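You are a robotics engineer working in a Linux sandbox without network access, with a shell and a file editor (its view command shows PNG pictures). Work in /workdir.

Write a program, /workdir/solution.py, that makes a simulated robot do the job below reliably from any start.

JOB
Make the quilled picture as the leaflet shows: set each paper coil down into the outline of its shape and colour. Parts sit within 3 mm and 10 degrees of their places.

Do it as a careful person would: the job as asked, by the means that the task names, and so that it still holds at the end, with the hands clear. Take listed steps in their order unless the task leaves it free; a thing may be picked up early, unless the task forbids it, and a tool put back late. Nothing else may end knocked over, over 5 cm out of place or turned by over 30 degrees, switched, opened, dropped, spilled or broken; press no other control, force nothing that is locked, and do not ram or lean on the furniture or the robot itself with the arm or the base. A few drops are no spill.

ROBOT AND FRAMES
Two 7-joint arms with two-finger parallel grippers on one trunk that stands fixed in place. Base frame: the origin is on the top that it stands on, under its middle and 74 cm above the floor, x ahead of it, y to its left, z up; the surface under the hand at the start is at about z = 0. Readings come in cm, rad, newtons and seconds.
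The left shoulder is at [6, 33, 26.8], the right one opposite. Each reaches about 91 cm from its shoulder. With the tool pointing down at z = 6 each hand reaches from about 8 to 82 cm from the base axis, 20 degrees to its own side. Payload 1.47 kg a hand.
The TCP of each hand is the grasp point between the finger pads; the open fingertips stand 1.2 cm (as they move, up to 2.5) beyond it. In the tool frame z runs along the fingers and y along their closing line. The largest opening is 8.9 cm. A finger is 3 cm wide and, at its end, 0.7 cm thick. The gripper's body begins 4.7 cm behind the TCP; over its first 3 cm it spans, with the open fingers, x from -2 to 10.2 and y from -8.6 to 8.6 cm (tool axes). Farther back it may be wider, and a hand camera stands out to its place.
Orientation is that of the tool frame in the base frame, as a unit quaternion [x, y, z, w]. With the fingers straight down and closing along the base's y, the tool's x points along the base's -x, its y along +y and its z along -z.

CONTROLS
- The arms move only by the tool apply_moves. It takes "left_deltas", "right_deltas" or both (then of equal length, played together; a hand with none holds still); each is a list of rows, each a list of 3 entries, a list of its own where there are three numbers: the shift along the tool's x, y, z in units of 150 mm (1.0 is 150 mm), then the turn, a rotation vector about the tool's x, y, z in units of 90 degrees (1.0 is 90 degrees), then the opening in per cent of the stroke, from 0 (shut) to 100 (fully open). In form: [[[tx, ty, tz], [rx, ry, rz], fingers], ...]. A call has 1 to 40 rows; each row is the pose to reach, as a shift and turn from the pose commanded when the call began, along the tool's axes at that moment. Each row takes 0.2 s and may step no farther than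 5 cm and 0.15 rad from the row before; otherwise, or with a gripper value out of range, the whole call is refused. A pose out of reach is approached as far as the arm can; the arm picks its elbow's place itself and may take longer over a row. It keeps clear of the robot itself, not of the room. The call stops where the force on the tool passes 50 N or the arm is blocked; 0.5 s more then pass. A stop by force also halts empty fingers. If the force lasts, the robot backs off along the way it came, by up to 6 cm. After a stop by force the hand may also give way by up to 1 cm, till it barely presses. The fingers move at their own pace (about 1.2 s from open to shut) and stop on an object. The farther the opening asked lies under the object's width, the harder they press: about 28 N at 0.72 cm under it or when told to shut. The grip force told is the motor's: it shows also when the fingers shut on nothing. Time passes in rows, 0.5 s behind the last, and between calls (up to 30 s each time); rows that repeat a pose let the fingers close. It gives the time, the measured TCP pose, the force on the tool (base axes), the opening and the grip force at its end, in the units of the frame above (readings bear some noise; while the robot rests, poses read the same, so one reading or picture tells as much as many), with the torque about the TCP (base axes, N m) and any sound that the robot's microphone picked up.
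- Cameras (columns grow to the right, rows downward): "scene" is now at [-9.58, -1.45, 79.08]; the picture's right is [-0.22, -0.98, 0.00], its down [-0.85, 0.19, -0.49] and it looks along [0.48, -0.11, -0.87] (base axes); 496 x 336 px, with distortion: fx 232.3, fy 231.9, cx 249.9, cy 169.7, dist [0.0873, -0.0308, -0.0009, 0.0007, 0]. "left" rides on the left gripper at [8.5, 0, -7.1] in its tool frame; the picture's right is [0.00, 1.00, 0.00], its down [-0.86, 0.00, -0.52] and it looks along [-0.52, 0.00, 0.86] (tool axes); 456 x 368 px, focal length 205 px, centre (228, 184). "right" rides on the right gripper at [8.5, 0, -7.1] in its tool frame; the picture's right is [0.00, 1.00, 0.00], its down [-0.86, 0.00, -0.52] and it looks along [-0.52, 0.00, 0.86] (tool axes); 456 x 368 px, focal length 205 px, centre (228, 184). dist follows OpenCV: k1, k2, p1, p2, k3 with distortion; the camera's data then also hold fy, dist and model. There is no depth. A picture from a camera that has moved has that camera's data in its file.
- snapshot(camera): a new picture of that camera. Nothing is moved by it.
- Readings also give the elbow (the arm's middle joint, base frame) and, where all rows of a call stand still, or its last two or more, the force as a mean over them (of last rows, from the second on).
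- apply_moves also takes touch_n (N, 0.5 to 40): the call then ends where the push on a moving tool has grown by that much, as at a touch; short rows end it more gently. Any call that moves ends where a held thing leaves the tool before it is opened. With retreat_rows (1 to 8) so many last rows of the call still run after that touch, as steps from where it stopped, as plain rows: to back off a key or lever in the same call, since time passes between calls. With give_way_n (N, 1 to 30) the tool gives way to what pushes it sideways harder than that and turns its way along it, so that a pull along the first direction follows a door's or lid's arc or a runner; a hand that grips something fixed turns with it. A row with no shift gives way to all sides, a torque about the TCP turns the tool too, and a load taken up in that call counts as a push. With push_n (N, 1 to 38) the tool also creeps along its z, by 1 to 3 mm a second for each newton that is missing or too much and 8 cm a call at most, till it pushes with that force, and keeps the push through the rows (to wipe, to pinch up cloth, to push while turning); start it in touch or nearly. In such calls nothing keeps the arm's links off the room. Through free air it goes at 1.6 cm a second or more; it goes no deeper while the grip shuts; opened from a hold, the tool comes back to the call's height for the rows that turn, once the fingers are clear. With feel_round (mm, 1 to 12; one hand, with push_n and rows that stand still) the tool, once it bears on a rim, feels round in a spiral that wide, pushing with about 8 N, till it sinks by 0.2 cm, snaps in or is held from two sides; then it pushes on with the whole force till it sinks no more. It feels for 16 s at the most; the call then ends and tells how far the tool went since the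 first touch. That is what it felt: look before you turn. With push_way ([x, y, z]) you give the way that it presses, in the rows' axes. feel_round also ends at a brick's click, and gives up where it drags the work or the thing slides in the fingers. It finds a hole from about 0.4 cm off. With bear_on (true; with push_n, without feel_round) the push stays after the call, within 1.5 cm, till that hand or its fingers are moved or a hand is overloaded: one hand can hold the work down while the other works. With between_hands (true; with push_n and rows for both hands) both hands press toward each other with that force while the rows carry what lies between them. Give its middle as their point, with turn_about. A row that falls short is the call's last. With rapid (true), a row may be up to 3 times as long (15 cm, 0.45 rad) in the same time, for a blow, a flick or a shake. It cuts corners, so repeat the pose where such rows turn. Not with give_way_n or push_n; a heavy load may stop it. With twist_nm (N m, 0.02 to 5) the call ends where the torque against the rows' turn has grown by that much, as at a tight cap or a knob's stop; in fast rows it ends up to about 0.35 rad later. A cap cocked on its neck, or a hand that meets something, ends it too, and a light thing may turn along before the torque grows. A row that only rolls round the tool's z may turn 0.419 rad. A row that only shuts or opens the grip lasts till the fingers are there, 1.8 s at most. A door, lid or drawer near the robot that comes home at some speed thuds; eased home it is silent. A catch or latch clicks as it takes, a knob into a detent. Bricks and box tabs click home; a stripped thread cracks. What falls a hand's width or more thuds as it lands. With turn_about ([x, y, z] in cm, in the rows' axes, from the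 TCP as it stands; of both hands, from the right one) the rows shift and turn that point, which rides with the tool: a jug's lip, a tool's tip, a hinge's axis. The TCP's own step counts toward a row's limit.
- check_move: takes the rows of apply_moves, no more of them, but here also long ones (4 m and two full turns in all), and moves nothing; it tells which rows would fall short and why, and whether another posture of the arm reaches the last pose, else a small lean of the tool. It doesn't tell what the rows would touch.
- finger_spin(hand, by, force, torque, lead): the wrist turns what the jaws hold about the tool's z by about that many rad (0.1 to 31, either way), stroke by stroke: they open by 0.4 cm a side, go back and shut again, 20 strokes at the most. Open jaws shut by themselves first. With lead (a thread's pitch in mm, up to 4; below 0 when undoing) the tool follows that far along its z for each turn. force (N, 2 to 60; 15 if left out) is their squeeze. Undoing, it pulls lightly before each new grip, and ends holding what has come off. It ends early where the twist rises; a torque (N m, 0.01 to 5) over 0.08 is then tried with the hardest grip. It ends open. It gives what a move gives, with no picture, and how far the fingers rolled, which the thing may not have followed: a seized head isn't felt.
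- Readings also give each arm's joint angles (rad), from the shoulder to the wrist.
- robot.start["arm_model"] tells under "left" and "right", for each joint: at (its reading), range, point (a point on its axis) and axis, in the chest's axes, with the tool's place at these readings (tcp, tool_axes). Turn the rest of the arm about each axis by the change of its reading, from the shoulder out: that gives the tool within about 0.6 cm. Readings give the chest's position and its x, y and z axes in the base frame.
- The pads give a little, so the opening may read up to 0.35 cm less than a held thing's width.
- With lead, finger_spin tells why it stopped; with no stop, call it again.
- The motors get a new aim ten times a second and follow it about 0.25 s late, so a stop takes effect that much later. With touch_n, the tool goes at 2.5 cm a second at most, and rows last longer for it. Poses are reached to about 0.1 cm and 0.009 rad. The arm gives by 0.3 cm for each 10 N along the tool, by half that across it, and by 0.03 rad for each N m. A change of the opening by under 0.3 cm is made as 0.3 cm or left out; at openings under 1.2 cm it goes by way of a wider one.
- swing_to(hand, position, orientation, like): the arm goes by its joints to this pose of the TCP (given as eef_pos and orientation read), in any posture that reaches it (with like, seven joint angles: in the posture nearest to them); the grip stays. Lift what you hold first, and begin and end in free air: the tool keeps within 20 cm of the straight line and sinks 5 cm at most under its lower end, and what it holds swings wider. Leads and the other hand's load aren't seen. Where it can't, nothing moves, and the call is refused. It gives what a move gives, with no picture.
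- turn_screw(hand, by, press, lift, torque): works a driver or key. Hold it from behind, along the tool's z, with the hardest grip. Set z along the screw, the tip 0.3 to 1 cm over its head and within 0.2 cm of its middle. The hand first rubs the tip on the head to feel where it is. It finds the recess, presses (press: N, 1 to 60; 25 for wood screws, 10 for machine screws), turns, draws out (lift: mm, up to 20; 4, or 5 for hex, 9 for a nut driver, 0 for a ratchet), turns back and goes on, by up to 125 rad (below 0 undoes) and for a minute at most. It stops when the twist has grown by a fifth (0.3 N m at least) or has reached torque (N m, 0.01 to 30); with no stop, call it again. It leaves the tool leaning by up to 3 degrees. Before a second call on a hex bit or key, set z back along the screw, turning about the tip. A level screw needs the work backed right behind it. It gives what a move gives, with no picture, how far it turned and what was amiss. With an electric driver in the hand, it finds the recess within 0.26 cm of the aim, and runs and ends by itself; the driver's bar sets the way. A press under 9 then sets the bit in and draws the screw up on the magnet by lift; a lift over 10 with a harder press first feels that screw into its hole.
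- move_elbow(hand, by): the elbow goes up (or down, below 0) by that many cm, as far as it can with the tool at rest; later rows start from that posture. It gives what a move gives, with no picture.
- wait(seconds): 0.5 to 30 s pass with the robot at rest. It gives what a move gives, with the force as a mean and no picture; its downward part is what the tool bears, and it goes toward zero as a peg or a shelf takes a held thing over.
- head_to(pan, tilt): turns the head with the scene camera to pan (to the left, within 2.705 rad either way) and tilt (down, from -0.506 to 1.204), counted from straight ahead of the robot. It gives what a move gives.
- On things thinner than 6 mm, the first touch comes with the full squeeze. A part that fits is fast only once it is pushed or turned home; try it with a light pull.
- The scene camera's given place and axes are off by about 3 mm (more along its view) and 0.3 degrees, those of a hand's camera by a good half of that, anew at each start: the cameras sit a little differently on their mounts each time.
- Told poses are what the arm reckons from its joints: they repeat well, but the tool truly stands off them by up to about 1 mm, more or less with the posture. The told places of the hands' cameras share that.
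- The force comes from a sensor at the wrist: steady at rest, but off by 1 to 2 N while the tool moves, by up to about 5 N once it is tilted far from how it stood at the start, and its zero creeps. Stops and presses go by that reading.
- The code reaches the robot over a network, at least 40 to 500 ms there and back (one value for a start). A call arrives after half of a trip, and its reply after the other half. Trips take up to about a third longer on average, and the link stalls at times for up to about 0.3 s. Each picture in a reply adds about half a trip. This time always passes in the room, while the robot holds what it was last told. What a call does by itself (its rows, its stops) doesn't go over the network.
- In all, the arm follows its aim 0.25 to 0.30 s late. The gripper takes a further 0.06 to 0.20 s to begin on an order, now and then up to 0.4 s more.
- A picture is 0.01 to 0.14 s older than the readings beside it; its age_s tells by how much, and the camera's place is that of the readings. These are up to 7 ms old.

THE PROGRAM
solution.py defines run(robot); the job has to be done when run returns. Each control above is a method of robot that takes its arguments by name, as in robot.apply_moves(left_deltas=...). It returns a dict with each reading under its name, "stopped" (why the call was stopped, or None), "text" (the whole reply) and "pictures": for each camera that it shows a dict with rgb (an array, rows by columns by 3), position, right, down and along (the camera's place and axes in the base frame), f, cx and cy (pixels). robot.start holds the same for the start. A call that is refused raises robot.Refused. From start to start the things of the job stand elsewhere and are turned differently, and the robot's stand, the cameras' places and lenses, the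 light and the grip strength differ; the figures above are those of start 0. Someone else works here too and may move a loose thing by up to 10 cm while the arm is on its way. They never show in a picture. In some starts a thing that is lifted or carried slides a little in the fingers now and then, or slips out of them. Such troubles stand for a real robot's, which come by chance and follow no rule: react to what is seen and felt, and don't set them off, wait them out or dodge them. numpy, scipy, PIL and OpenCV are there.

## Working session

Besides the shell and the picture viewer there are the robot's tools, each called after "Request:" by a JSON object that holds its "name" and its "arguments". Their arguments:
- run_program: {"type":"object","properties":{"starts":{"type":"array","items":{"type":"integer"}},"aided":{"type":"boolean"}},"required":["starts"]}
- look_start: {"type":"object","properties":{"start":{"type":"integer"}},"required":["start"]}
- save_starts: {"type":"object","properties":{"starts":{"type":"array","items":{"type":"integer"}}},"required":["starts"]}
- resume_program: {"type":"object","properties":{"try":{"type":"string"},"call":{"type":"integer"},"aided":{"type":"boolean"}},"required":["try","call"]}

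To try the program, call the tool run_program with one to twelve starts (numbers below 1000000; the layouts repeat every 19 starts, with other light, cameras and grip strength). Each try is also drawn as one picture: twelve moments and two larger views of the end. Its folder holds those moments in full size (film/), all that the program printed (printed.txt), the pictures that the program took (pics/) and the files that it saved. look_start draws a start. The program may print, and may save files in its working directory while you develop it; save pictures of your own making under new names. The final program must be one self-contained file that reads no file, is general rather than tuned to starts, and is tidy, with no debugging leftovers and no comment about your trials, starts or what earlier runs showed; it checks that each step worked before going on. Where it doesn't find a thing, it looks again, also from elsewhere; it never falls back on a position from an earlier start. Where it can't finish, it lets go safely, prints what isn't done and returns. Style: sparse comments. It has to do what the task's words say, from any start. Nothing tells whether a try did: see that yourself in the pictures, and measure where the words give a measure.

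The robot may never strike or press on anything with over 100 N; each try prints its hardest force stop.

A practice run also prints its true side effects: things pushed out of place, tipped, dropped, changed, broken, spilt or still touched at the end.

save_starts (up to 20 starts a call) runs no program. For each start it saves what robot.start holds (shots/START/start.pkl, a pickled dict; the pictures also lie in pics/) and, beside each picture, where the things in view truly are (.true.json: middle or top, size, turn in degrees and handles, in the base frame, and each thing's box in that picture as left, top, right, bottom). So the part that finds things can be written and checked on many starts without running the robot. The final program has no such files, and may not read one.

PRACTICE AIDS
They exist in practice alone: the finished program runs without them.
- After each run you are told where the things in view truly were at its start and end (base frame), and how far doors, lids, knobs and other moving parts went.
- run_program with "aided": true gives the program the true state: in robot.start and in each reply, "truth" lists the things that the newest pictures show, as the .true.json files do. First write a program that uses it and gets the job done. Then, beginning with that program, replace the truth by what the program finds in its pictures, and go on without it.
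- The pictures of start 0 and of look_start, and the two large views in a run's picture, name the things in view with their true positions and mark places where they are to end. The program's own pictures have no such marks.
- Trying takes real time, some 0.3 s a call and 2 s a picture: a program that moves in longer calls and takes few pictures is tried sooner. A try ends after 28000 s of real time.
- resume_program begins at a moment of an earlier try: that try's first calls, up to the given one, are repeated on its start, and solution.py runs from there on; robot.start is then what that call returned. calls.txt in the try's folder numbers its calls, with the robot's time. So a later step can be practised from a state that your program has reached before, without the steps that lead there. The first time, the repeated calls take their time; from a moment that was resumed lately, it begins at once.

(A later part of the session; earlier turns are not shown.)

View /workdir/v/m0.png

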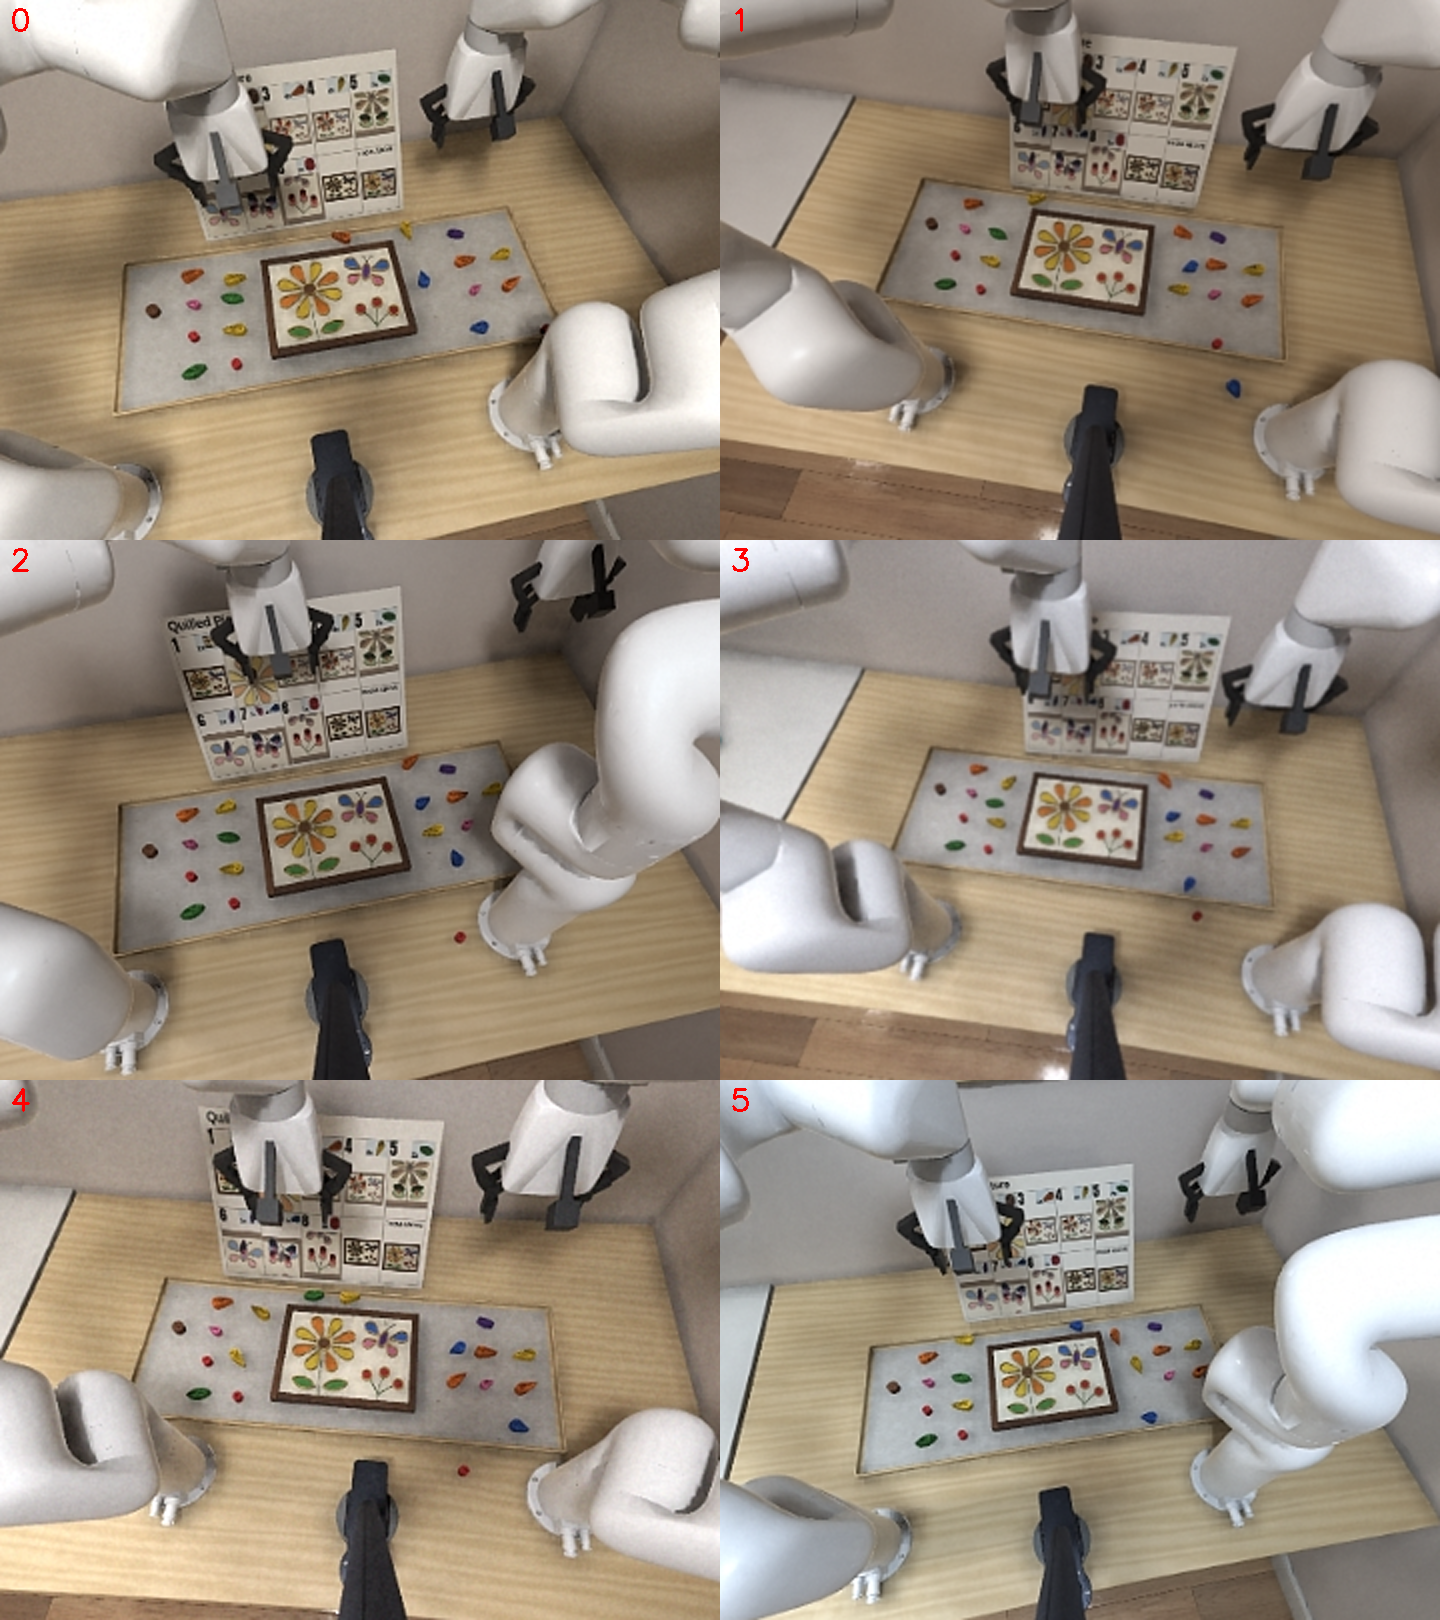

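View /workdir/v/m1.png

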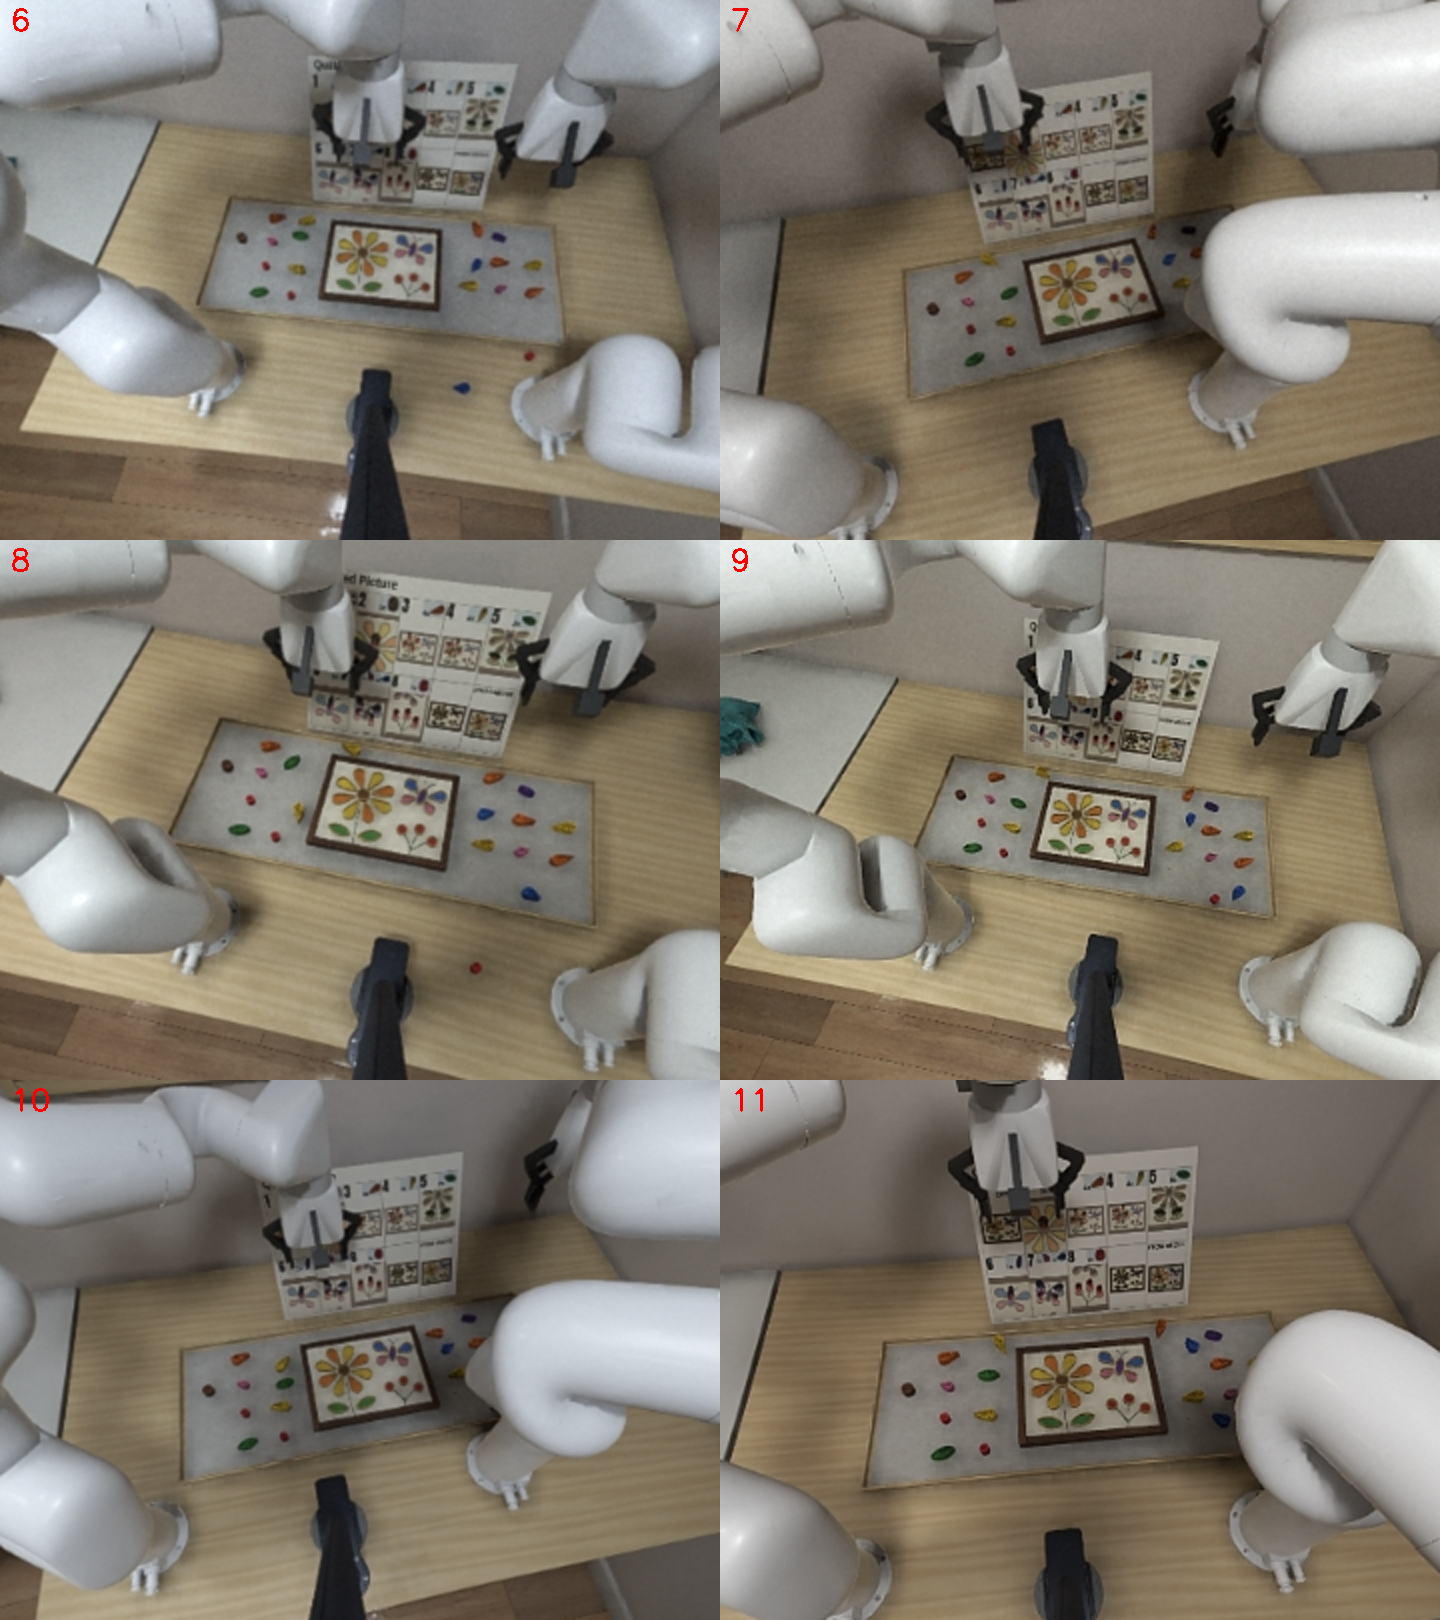

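View /workdir/v/m2.png

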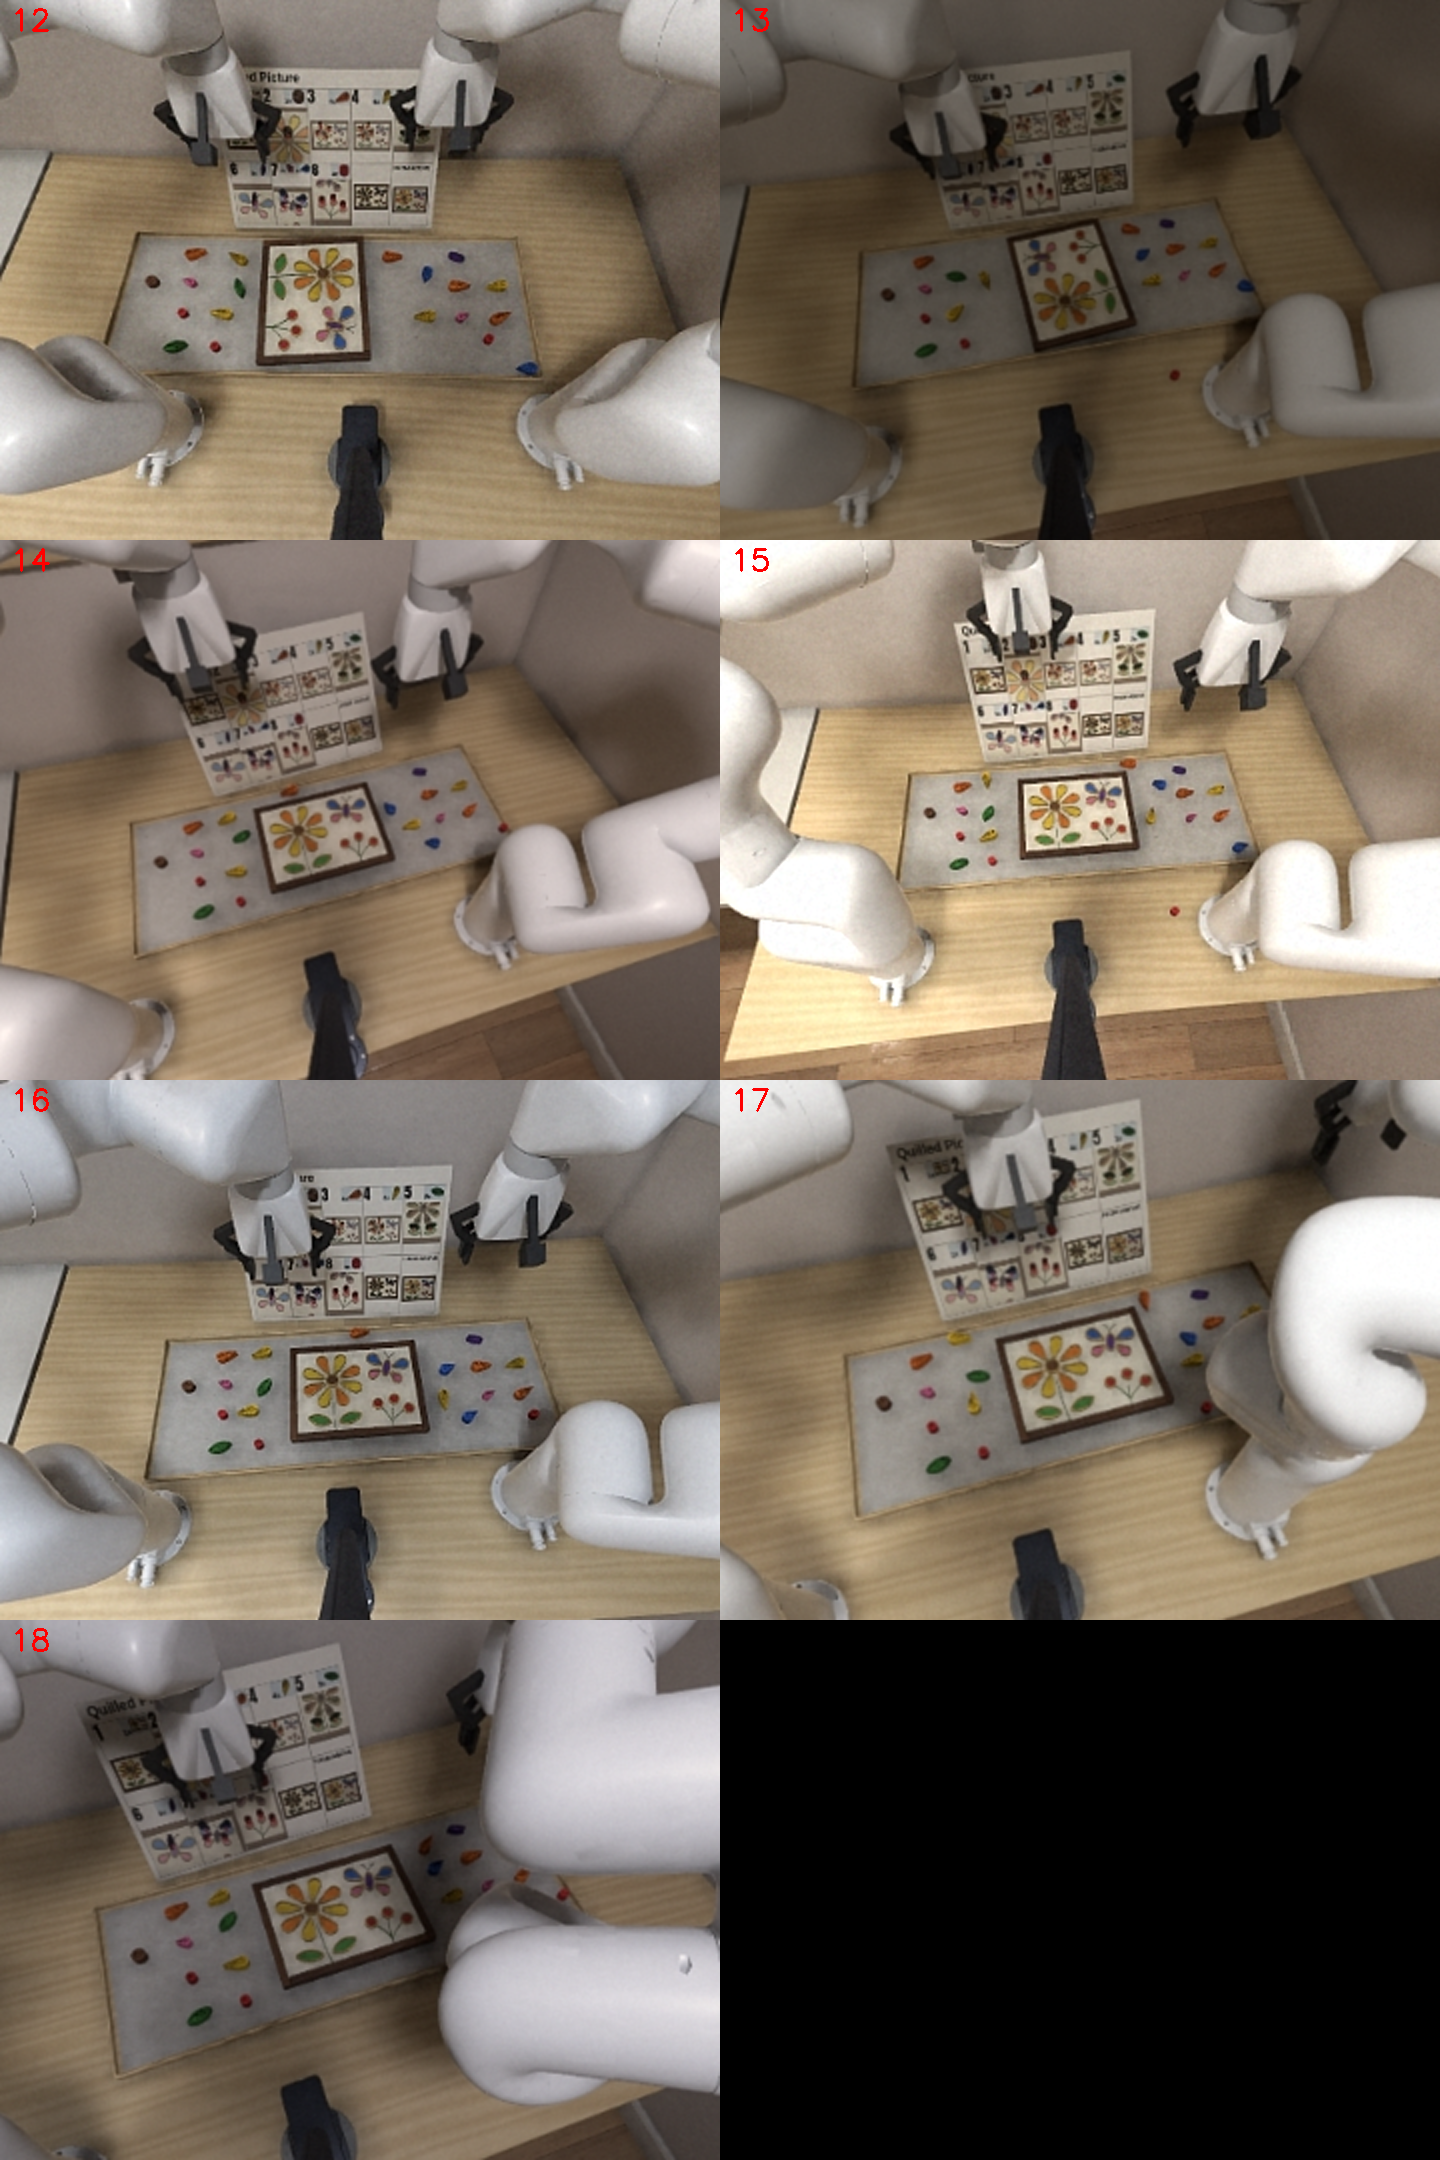

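```bash
cd /workdir && cat > base.py <<'EOF'
import math, pickle, os, sys
import numpy as np
import cv2
from scipy.spatial.transform import Rotation as Rot

DOWN = np.diag([-1.0, 1.0, -1.0])
def rz(a):
    c, s = math.cos(a), math.sin(a)
    return np.array([[c, -s, 0], [s, c, 0], [0, 0, 1.0]])
def down(yaw): return rz(yaw) @ DOWN

class Arm:
    def __init__(self, robot, side):
        self.robot, self.side = robot, side
        s = robot.start
        self.p = np.array(s[side + '_eef_pos'], float)
        self.R = Rot.from_quat(s[side + '_orientation']).as_matrix()
        self.grip = 100
        self.last = s
    def go(self, p=None, R=None, grip=None, step=4.0, hold=0, **kw):
        p = self.p if p is None else np.array(p, float)
        R = self.R if R is None else R
        if grip is not None: self.grip = grip
        p0, R0 = self.p.copy(), self.R.copy()
        rv = Rot.from_matrix(R0.T @ R).as_rotvec()
        n = max(1, math.ceil(np.linalg.norm(p - p0) / step), math.ceil(np.linalg.norm(rv) / 0.14))
        d = R0.T @ (p - p0)
        rows = [[list(d * k / n / 15), list(rv * k / n / (math.pi / 2)), self.grip] for k in range(1, n + 1)]
        rows += [rows[-1]] * hold
        r = self.robot.apply_moves(**{self.side + '_deltas': rows}, **kw)
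        self.p, self.R = p, R
        self.last = r
        return r
EOF
cat > explore1.py <<'EOF'
def run(robot):
    print(os.getcwd(), os.listdir('.'), os.path.exists('/workdir/base.py'))
    print([m for m in dir(robot) if not m.startswith('_')])
    print(robot.start.get('truth'))
    L = Arm(robot, 'left')
    log = []
    def snap(name):
        r = robot.snapshot(camera='left')
        log.append((name, L.last, r))
        return r
    r = L.go([34.5, -6.1, 20], down(0))
    print(r['text']); print(r.keys(), r['pictures'].keys())
    r = snap('high'); print(r['text']); print(r.keys()); print(r.get('truth'))
    L.go([38, -6.1, 10], down(0)); snap('mid')
    L.go([38, -1, 6], down(0)); snap('low')
    L.go([38, -12, 6], down(0)); snap('low')
    L.go([38, -6, 15], down(0), grip=0, hold=5); snap('shut')
    P = Rot.from_euler('y', -50, degrees=True).as_matrix()
    for y, z in ((-6, 22), (4, 29), (4, 19), (-14, 19), (-14, 29)):
        r = L.go([45 if y != -6 else 40, y, z], P @ down(0)); snap('leaflet')
        print(r['left_eef_pos'], r['stopped'])
    L.go([35, 10, 22], down(0), grip=100)
    L.go([36, 17, 6], down(0)); snap('coils')
    L.go([36, 17, 20], down(0))
    pickle.dump(log, open('log.pkl', 'wb'))
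EOF
cat base.py explore1.py > solution.py
```

```text
(no output)
```

Request:
{"name": "run_program", "arguments": {"starts": [0], "aided": true}}

```text
start 0: the program ran to its end; ended at 29 s after 24 calls; force stops 0; side effects: none; picture: runs/002_start0/film.png
truly, at the start (base frame, cm): framed quilling board middle [34.5, -6.1, 1.6], turned -92.0 degrees; brown round coil middle [38.9, 27.7, 1.3], turned -95.0 degrees; orange petal coil middle [30.1, -39.9, 1.3], turned 112.0 degrees; yellow petal coil middle [42.7, 12.4, 1.3], turned 93.0 degrees; orange petal coil middle [45.5, 20.3, 1.3], turned 106.0 degrees; yellow petal coil middle [31.7, 13.5, 1.3], turned -97.0 degrees; orange petal coil middle [37.1, -32.9, 1.3], turned 88.0 degrees; yellow petal coil middle [36.9, -40.1, 1.3], turned -83.0 degrees; orange petal coil middle [48.3, -9.8, 1.3], turned -118.0 degrees; yellow petal coil middle [46.8, -23.5, 1.3], turned 6.0 degrees; green leaf coil middle [38.4, 13.3, 1.3], turned 77.0 degrees; green leaf coil middle [25.1, 20.9, 1.3], turned -73.0 degrees; purple oval coil middle [43.9, -33.1, 1.3], turned 67.0 degrees; blue wing coil middle [22.4, -30.5, 1.3], turned -99.0 degrees; blue wing coil middle [34.8, -23.5, 1.3], turned -176.0 degrees; pink wing coil middle [38.7, 20.5, 1.3], turned -105.0 degrees
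truly, at the end (base frame, cm): framed quilling board middle [34.5, -6.1, 1.6], turned -92.0 degrees; brown round coil middle [38.9, 27.7, 1.3], turned -95.0 degrees; orange petal coil middle [30.1, -39.9, 1.3], turned 112.0 degrees; yellow petal coil middle [42.7, 12.4, 1.3], turned 93.0 degrees; orange petal coil middle [45.5, 20.3, 1.3], turned 106.0 degrees; yellow petal coil middle [31.7, 13.5, 1.3], turned -97.0 degrees; orange petal coil middle [37.1, -32.9, 1.3], turned 88.0 degrees; yellow petal coil middle [36.9, -40.1, 1.3], turned -83.0 degrees; orange petal coil middle [48.3, -9.8, 1.3], turned -118.0 degrees; yellow petal coil middle [46.8, -23.5, 1.3], turned 6.0 degrees; green leaf coil middle [38.4, 13.3, 1.3], turned 77.0 degrees; green leaf coil middle [25.1, 20.9, 1.3], turned -73.0 degrees; purple oval coil middle [43.9, -33.1, 1.3], turned 67.0 degrees; blue wing coil middle [22.4, -30.5, 1.3], turned -99.0 degrees; blue wing coil middle [34.8, -23.5, 1.3], turned -176.0 degrees; pink wing coil middle [38.7, 20.5, 1.3], turned -105.0 degrees
oints allow a turn about the tool's z of", 'chest position', 'chest axes', 'head pan, tilt', 'truth', 'pictures']) dict_keys([])
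taken
dict_keys(['stopped', 'text', 'taken', 'truth', 'pictures'])
[{'name': 'framed quilling board', 'centre': [34.5, -6.1, 1.6], 'size': [26.8, 20.8, 2.2], 'yaw': -92.0, 'tilt': 0, 'foot_top_z': [0.5, 2.7]}, {'name': 'brown round coil', 'centre': [38.9, 27.7, 1.3], 'size': [2.3, 2.3, 1.6], 'yaw': -95.0, 'tilt': 0, 'foot_top_z': [0.5, 2.1]}, {'name': 'orange petal coil', 'centre': [30.1, -39.9, 1.3], 'size': [4.2, 2.0, 1.6], 'yaw': 112.0, 'tilt': 0, 'foot_top_z': [0.5, 2.1]}, {'name': 'yellow petal coil', 'centre': [42.7, 12.4, 1.3], 'size': [4.2, 2.0, 1.6], 'yaw': 93.0, 'tilt': 0, 'foot_top_z': [0.5, 2.1]}, {'name': 'orange petal coil', 'centre': [45.5, 20.3, 1.3], 'size': [4.2, 2.0, 1.6], 'yaw': 106.0, 'tilt': 0, 'foot_top_z': [0.5, 2.1]}, {'name': 'yellow petal coil', 'centre': [31.7, 13.5, 1.3], 'size': [4.2, 2.0, 1.6], 'yaw': -97.0, 'tilt': 0, 'foot_top_z': [0.5, 2.1]}, {'name': 'orange petal coil', 'centre': [37.1, -32.9, 1.3], 'size': [4.2, 2.0, 1.6], 'yaw': 88.0, 'tilt': 0, 'foot_top_z': [0.5, 2.1]}, {'name': 'yellow petal coil', 'centre': [36.9, -40.1, 1.3], 'size': [4.2, 2.0, 1.6], 'yaw': -83.0, 'tilt': 0, 'foot_top_z': [0.5, 2.1]}, {'name': 'orange petal coil', 'centre': [48.3, -9.8, 1.3], 'size': [4.2, 2.0, 1.6], 'yaw': -118.0, 'tilt': 0, 'foot_top_z': [0.5, 2.1]}, {'name': 'yellow petal coil', 'centre': [46.8, -23.5, 1.3], 'size': [4.2, 2.0, 1.6], 'yaw': 6.0, 'tilt': 0, 'foot_top_z': [0.5, 2.1]}, {'name': 'green leaf coil', 'centre': [38.4, 13.3, 1.3], 'size': [4.2, 1.8, 1.6], 'yaw': 77.0, 'tilt': 0, 'foot_top_z': [0.5, 2.1]}, {'name': 'green leaf coil', 'centre': [25.1, 20.9, 1.3], 'size': [4.2, 1.8, 1.6], 'yaw': -73.0, 'tilt': 0, 'foot_top_z': [0.5, 2.1]}, {'name': 'purple oval coil', 'centre': [43.9, -33.1, 1.3], 'size': [3.4, 1.3, 1.6], 'yaw': 67.0, 'tilt':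 0, 'foot_top_z': [0.5, 2.1]}, {'name': 'blue wing coil', 'centre': [22.4, -30.5, 1.3], 'size': [3.3, 2.1, 1.6], 'yaw': -99.0, 'tilt': 0, 'foot_top_z': [0.5, 2.1]}, {'name': 'blue wing coil', 'centre': [34.8, -23.5, 1.3], 'size': [3.3, 2.1, 1.6], 'yaw': -176.0, 'tilt': 0, 'foot_top_z': [0.5, 2.1]}, {'name': 'pink wing coil', 'centre': [38.7, 20.5, 1.3], 'size': [2.5, 1.6, 1.6], 'yaw': -105.0, 'tilt': 0, 'foot_top_z': [0.5, 2.1]}]
[39.97, -6.02, 22.0] None
[45.02, 4.03, 28.99] None
[45.01, 3.97, 18.98] None
[45.02, -13.95, 19.1] None
[44.98, -14.06, 29.0] None
```

```bash
cd /workdir; ls -la runs/002_start0 runs/002_start0/pics | head -60; cut -c1-900 runs/002_start0/printed.txt | head -40; cat runs/002_start0/calls.txt | cut -c1-200 | head -8
```

```text
runs/002_start0:
total 6772
drwxr-xr-x 4 agent agent    4096 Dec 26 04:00 .
drwxr-xr-x 3 agent agent    4096 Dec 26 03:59 ..
-rw-r--r-- 1 agent agent     477 Jan  1  1970 calls.txt
drwxr-xr-x 2 agent agent    4096 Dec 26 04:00 film
-rw-r--r-- 1 agent agent 1279934 Jan  1  1970 film.png
-rw-r--r-- 1 agent agent 5616108 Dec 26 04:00 log.pkl
drwxr-xr-x 2 agent agent    4096 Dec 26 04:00 pics
-rw-r--r-- 1 agent agent    5914 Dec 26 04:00 printed.txt
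-rw-r--r-- 1 agent agent    2434 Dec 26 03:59 solution.py

runs/002_start0/pics:
total 3008
drwxr-xr-x 2 agent agent   4096 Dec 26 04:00 .
drwxr-xr-x 4 agent agent   4096 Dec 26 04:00 ..
-rw-r--r-- 1 agent agent    191 Jan  1  1970 000_left.json
-rw-r--r-- 1 agent agent 214591 Jan  1  1970 000_left.png
-rw-r--r-- 1 agent agent    192 Jan  1  1970 000_right.json
-rw-r--r-- 1 agent agent 217738 Jan  1  1970 000_right.png
-rw-r--r-- 1 agent agent    275 Jan  1  1970 000_scene.json
-rw-r--r-- 1 agent agent 254345 Jan  1  1970 000_scene.png
-rw-r--r-- 1 agent agent    193 Jan  1  1970 002_left.json
-rw-r--r-- 1 agent agent 208458 Jan  1  1970 002_left.png
-rw-r--r-- 1 agent agent    192 Jan  1  1970 004_left.json
-rw-r--r-- 1 agent agent 228736 Jan  1  1970 004_left.png
-rw-r--r-- 1 agent agent    193 Jan  1  1970 007_left.json
-rw-r--r-- 1 agent agent 217410 Jan  1  1970 007_left.png
-rw-r--r-- 1 agent agent    194 Jan  1  1970 009_left.json
-rw-r--r-- 1 agent agent 218574 Jan  1  1970 009_left.png
-rw-r--r-- 1 agent agent    193 Jan  1  1970 011_left.json
-rw-r--r-- 1 agent agent 218189 Jan  1  1970 011_left.png
-rw-r--r-- 1 agent agent    192 Jan  1  1970 014_left.json
-rw-r--r-- 1 agent agent 197086 Jan  1  1970 014_left.png
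-rw-r--r-- 1 agent agent    191 Jan  1  1970 016_left.json
-rw-r--r-- 1 agent agent 204831 Jan  1  1970 016_left.png
-rw-r--r-- 1 agent agent    192 Jan  1  1970 019_left.json
-rw-r--r-- 1 agent agent 201356 Jan  1  1970 019_left.png
-rw-r--r-- 1 agent agent    194 Jan  1  1970 021_left.json
-rw-r--r-- 1 agent agent 201395 Jan  1  1970 021_left.png
-rw-r--r-- 1 agent agent    194 Jan  1  1970 024_left.json
-rw-r--r-- 1 agent agent 200438 Jan  1  1970 024_left.png
-rw-r--r-- 1 agent agent    193 Jan  1  1970 027_left.json
-rw-r--r-- 1 agent agent 195045 Jan  1  1970 027_left.png
/workdir/runs/002_start0 ['.link', 'solution.py', 'printed.txt', 'pics'] True
['Refused', 'start']
[{'name': 'framed quilling board', 'centre': [34.5, -6.1, 1.6], 'size': [26.8, 20.8, 2.2], 'yaw': -92.0, 'tilt': 0, 'foot_top_z': [0.5, 2.7]}, {'name': 'brown round coil', 'centre': [38.9, 27.7, 1.3], 'size': [2.3, 2.3, 1.6], 'yaw': -95.0, 'tilt': 0, 'foot_top_z': [0.5, 2.1]}, {'name': 'orange petal coil', 'centre': [30.1, -39.9, 1.3], 'size': [4.2, 2.0, 1.6], 'yaw': 112.0, 'tilt': 0, 'foot_top_z': [0.5, 2.1]}, {'name': 'yellow petal coil', 'centre': [42.7, 12.4, 1.3], 'size': [4.2, 2.0, 1.6], 'yaw': 93.0, 'tilt': 0, 'foot_top_z': [0.5, 2.1]}, {'name': 'orange petal coil', 'centre': [45.5, 20.3, 1.3], 'size': [4.2, 2.0, 1.6], 'yaw': 106.0, 'tilt': 0, 'foot_top_z': [0.5, 2.1]}, {'name': 'yellow petal coil', 'centre': [31.7, 13.5, 1.3], 'size': [4.2, 2.0, 1.6], 'yaw': -97.0, 'tilt': 0, 'foot_top_z': [0.5, 2.1]}, {'name': 'orange petal coil', 'centre': [37.1, -32.9, 1.3], 'size': [4.2, 2.0,
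time: 1.5
left_eef_pos: [34.55, -6.14, 19.95]
left_orientation: [-0.001, 1.0, 0.001, 0.0]
left_ft_force: [0.1, 0.2, -0.4]
left_moment: [-0.05, 0.04, -0.01]
left_gripper_width: 8.87
left_grip_force: 0.2
left_joint angles: [0.682, 0.08, 0.267, 2.032, -0.026, 1.033, -2.18]
left_elbow: [10.89, 27.3, 55.58]
right_eef_pos: [45.3, -30.78, 26.59]
right_orientation: [0.002, 1.0, 0.001, 0.0]
right_ft_force: [-0.1, 0.0, 0.0]
right_moment: [0.0, -0.02, 0.0]
right_gripper_width: 8.87
right_grip_force: 0.0
right_joint angles: [1.229, -0.557, -0.972, 2.194, -0.466, 1.314, -2.676]
right_elbow: [5.7, -46.71, 53.2]
left joints allow a turn about the tool's z of: [0.873, -5.236]
chest position: [0.01, -0.01, 26.82]
chest axes: [[1.0, 0.0, 0.0], [0.0, 1.0, 0.0], [0.0, 0.0, 1.0]]
head pan, tilt: [-0.222, 1.059]
dict_keys(['stopped', 'text', 'time', 'left_eef_pos', 'left_orientation', 'left_ft_force', 'left_moment', 'left_gripper_width', 'left_grip_force', 'left_joint angles', 'left_elbow', 'right_eef_pos', 'right_orientation', 'right_ft_force', 'right_moment', 'right_gripper_width', 'right_grip_force', 'right_joint angles', 'right_elbow', "left joints allow a turn about the tool's z of", 'chest position', 'chest axes', 'head pan, tilt', 'truth', 'pictures']) dict_keys([])
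taken
dict_keys(['stopped', 'text', 'taken', 'truth', 'pictures'])
[{'name': 'framed quilling board', 'centre': [34.5, -6.1, 1.6], 'size': [26.8, 20.8, 2.2], 'yaw': -92.0, 'tilt': 0, 'foot_top_z': [0.5, 2.7]}, {'name': 'brown round coil', 'centre': [38.9, 27.7, 1.3], 'size': [2.3, 2.3, 1.6], 'yaw': -95.0, 'tilt': 0, 'foot_top_z': [0.5, 2.1]}, {'name': 'orange petal coil', 'centre': [30.1, -39.9, 1.3], 'size': [4.2, 2.0, 1.6], 'yaw': 112.0, 'tilt': 0, 'foot_top_z': [0.5, 2.1]}, {'name': 'yellow petal coil', 'centre': [42.7, 12.4, 1.3], 'size': [4.2, 2.0, 1.6], 'yaw': 93.0, 'tilt': 0, 'foot_top_z': [0.5, 2.1]}, {'name': 'orange petal coil', 'centre': [45.5, 20.3, 1.3], 'size': [4.2, 2.0, 1.6], 'yaw': 106.0, 'tilt': 0, 'foot_top_z': [0.5, 2.1]}, {'name': 'yellow petal coil', 'centre': [31.7, 13.5, 1.3], 'size': [4.2, 2.0, 1.6], 'yaw': -97.0, 'tilt': 0, 'foot_top_z': [0.5, 2.1]}, {'name': 'orange petal coil', 'centre': [37.1, -32.9, 1.3], 'size': [4.2, 2.0,
[39.97, -6.02, 22.0] None
[45.02, 4.03, 28.99] None
[45.01, 3.97, 18.98] None
[45.02, -13.95, 19.1] None
[44.98, -14.06, 29.0] None
1 1.5 s apply_moves
2 1.8 s snapshot
3 3.4 s apply_moves
4 3.7 s snapshot
5 5.0 s apply_moves
6 5.3 s snapshot
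7 6.9 s apply_moves
8 7.2 s snapshot
```

```bash
cd /workdir && python3 -c "
import cv2, numpy as np
P='runs/002_start0/pics/%03d_left.png'
f=lambda n,k=1.6:cv2.resize(cv2.rotate(cv2.imread(P%n),cv2.ROTATE_180),None,fx=k,fy=k,interpolation=cv2.INTER_CUBIC)
cv2.imwrite('v/a.png',np.vstack([np.hstack([f(16),f(24)]),np.hstack([f(19),f(21)])]))
f=lambda n,k=1.6:cv2.resize(cv2.imread(P%n),None,fx=k,fy=k,interpolation=cv2.INTER_CUBIC)
cv2.imwrite('v/b.png',np.vstack([np.hstack([f(7),f(9)]),np.hstack([f(11),f(27)])]))
"
```

```text
(no output)
```

View /workdir/v/a.png

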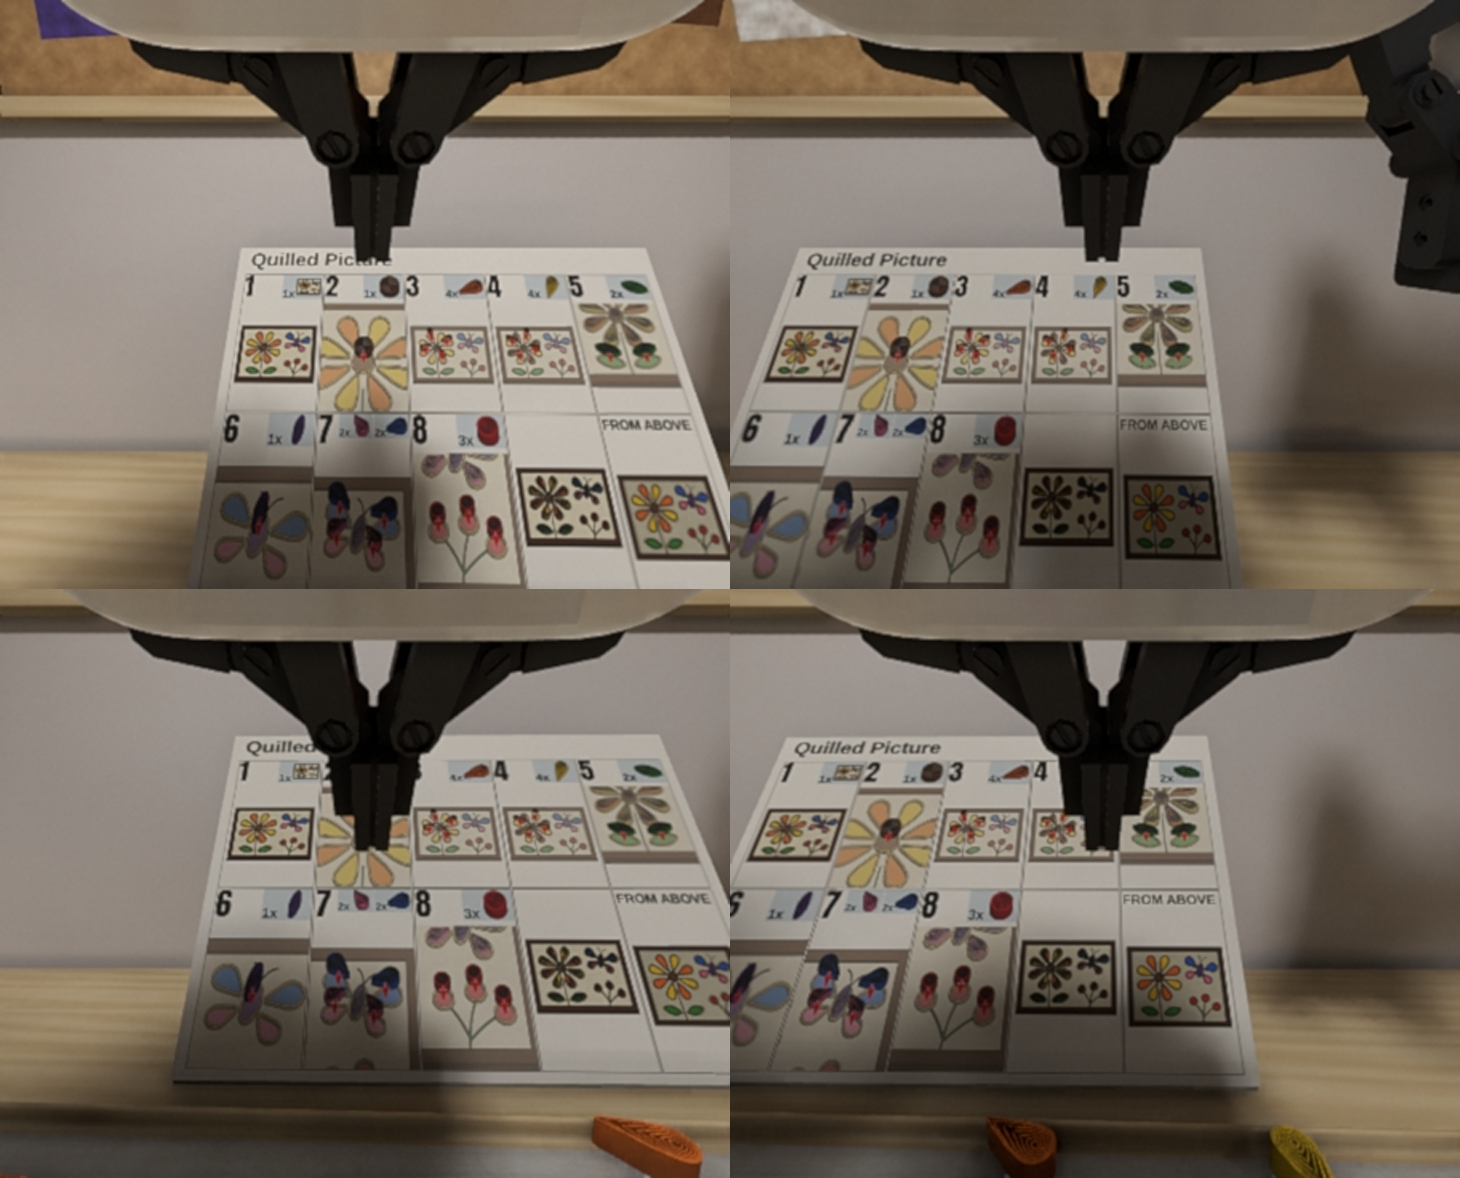

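View /workdir/v/b.png

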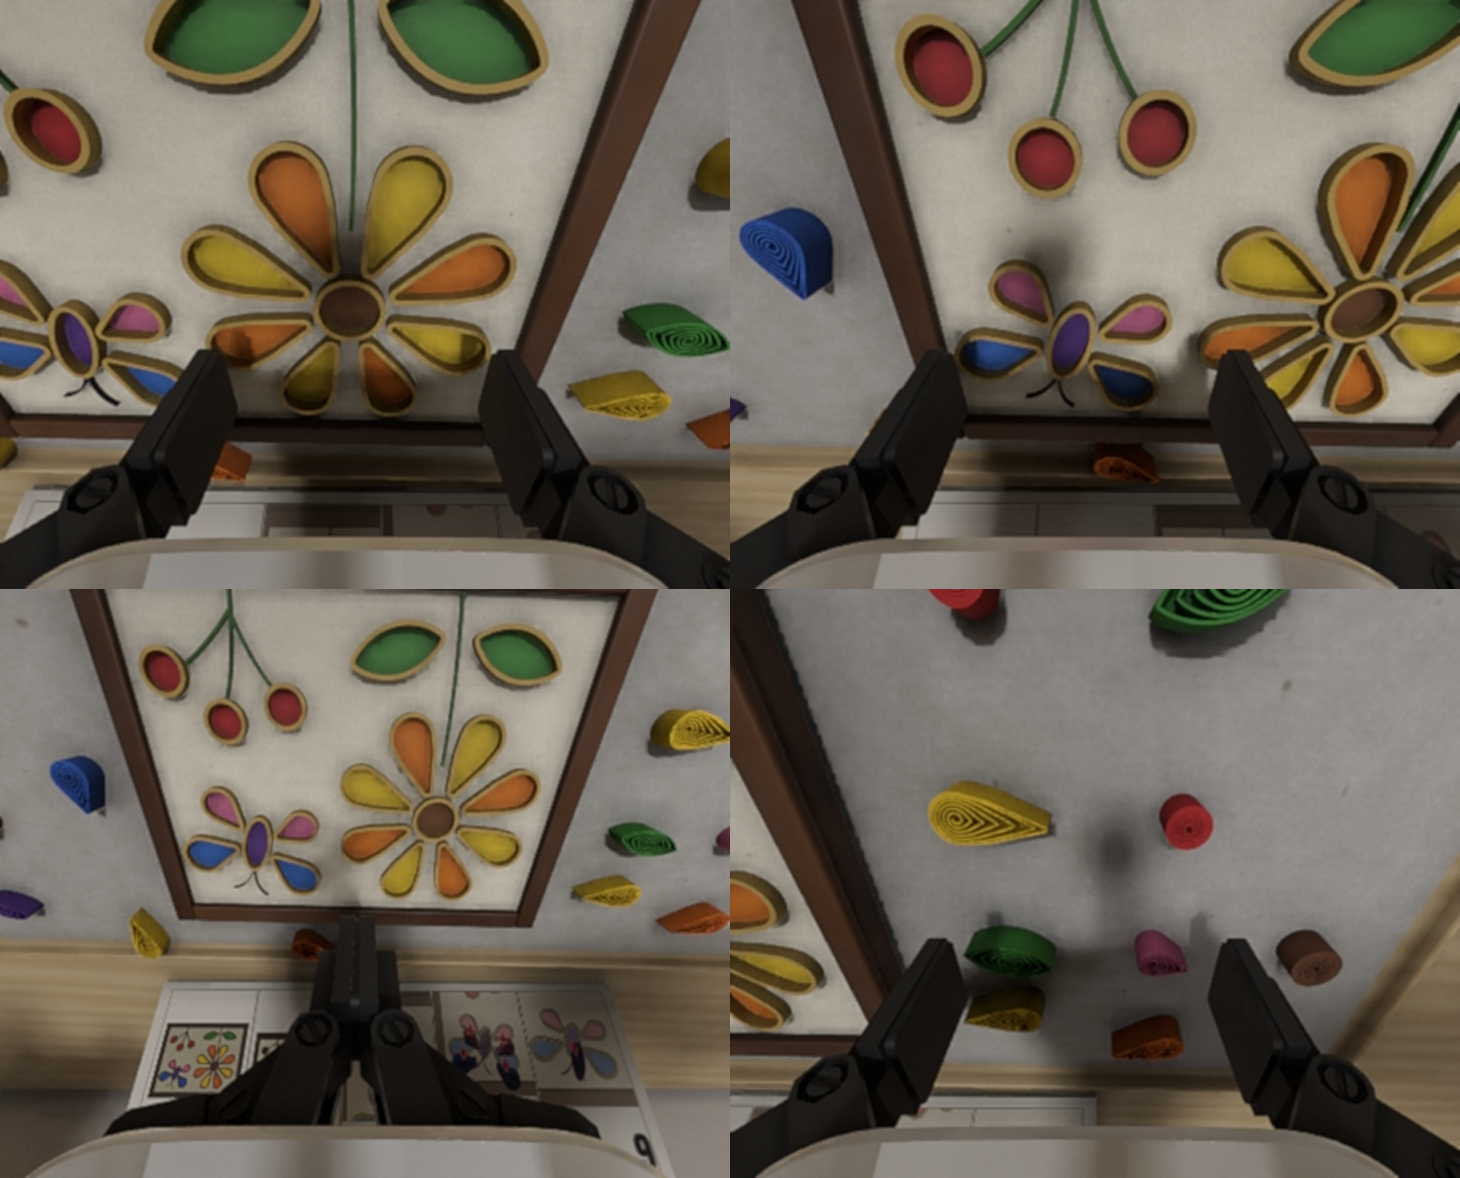

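```bash
cd /workdir && cat > explore2.py <<'EOF'
def run(robot):
    L = Arm(robot, 'left'); Rr = Arm(robot, 'right')
    log = []
    def snap(name, cam='left'):
        r = robot.snapshot(camera=cam)
        log.append((name, cam, L.last, r))
        return r
    def yawgo(A, p, yaw, **kw):
        y0 = getattr(A, 'yaw', 0.0); p0 = A.p.copy()
        n = max(1, math.ceil(abs(yaw - y0) / 2.0))
        for k in range(1, n + 1):
            r = A.go(p0 + (np.array(p) - p0) * k / n, down(y0 + (yaw - y0) * k / n), **kw)
        A.yaw = yaw
        return r
    Rr.go([40, -45, 30], down(-0.6))
    for cy in (-1, -12):
        for deg in ((-25, 0, 45, 90, 135, 180, 225, 270) if cy == -1 else (270, 225, 180, 135, 90, 45, 0, -25)):
            a = math.radians(deg)
            r = yawgo(L, [34.5 + 4 * math.cos(a), cy + 4 * math.sin(a), 8], a, grip=30, hold=2)
            print(deg, r['left_eef_pos'], r['left_joint angles'], r['left_elbow'], r['left_gripper_width'], r['stopped'])
            snap('board')
    def touch(x, y, z0, z1, g):
        yawgo(L, [x, y, 9], 0, grip=g, hold=6)
        r = L.go([x, y, z0], hold=2)
        r = L.go([x, y, z1], step=0.05, touch_n=2.0)
        print('touch', x, y, g, r['left_gripper_width'], r['left_eef_pos'], r['left_ft_force'], r['stopped'], r['time'])
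        print(r['text'][:600])
        L.p = np.array(r['left_eef_pos'])
        w = robot.wait(seconds=0.5); print('   ', w['left_eef_pos'], w['left_ft_force'])
        snap('touch')
        L.go([x, y, 9])
    touch(28, -7.7, 5.2, 3.3, 0)
    touch(28, -7.7, 5.2, 3.3, 20)
    touch(20, 0, 3.8, 1.9, 0)
    touch(31, 27, 4.0, 2.1, 0)
    touch(31, 27, 4.0, 2.1, 25)
    touch(31, 27, 3.9, 2.0, 50)
    touch(34.5, 6.6, 6.0, 4.1, 0)
    for g in (0, 15, 20, 25, 30, 35, 40, 50, 70, 100):
        r = L.go([34.5, -6, 9], grip=g, hold=5)
        print('grip', g, r['left_gripper_width'], r['left_grip_force'])
        snap('grip%d' % g)
    for rows in ([[[0, 0, 0], [0, 0, 1.5], 100]], [[[1.5, -1.2, 0.3], [0, 0, 0], 100]], [[[0, -6, 0], [0, 0, 0], 100]], [[[0, 0.2, 0], [0, 0, -1], 100], [[0, 0.4, 0], [0, 0, -2], 100]]):
        r = robot.check_move(left_deltas=rows)
        print({k: v for k, v in r.items() if k != 'truth'})
    pickle.dump(log, open('log.pkl', 'wb'))
EOF
cat base.py explore2.py > solution.py
```

```text
(no output)
```

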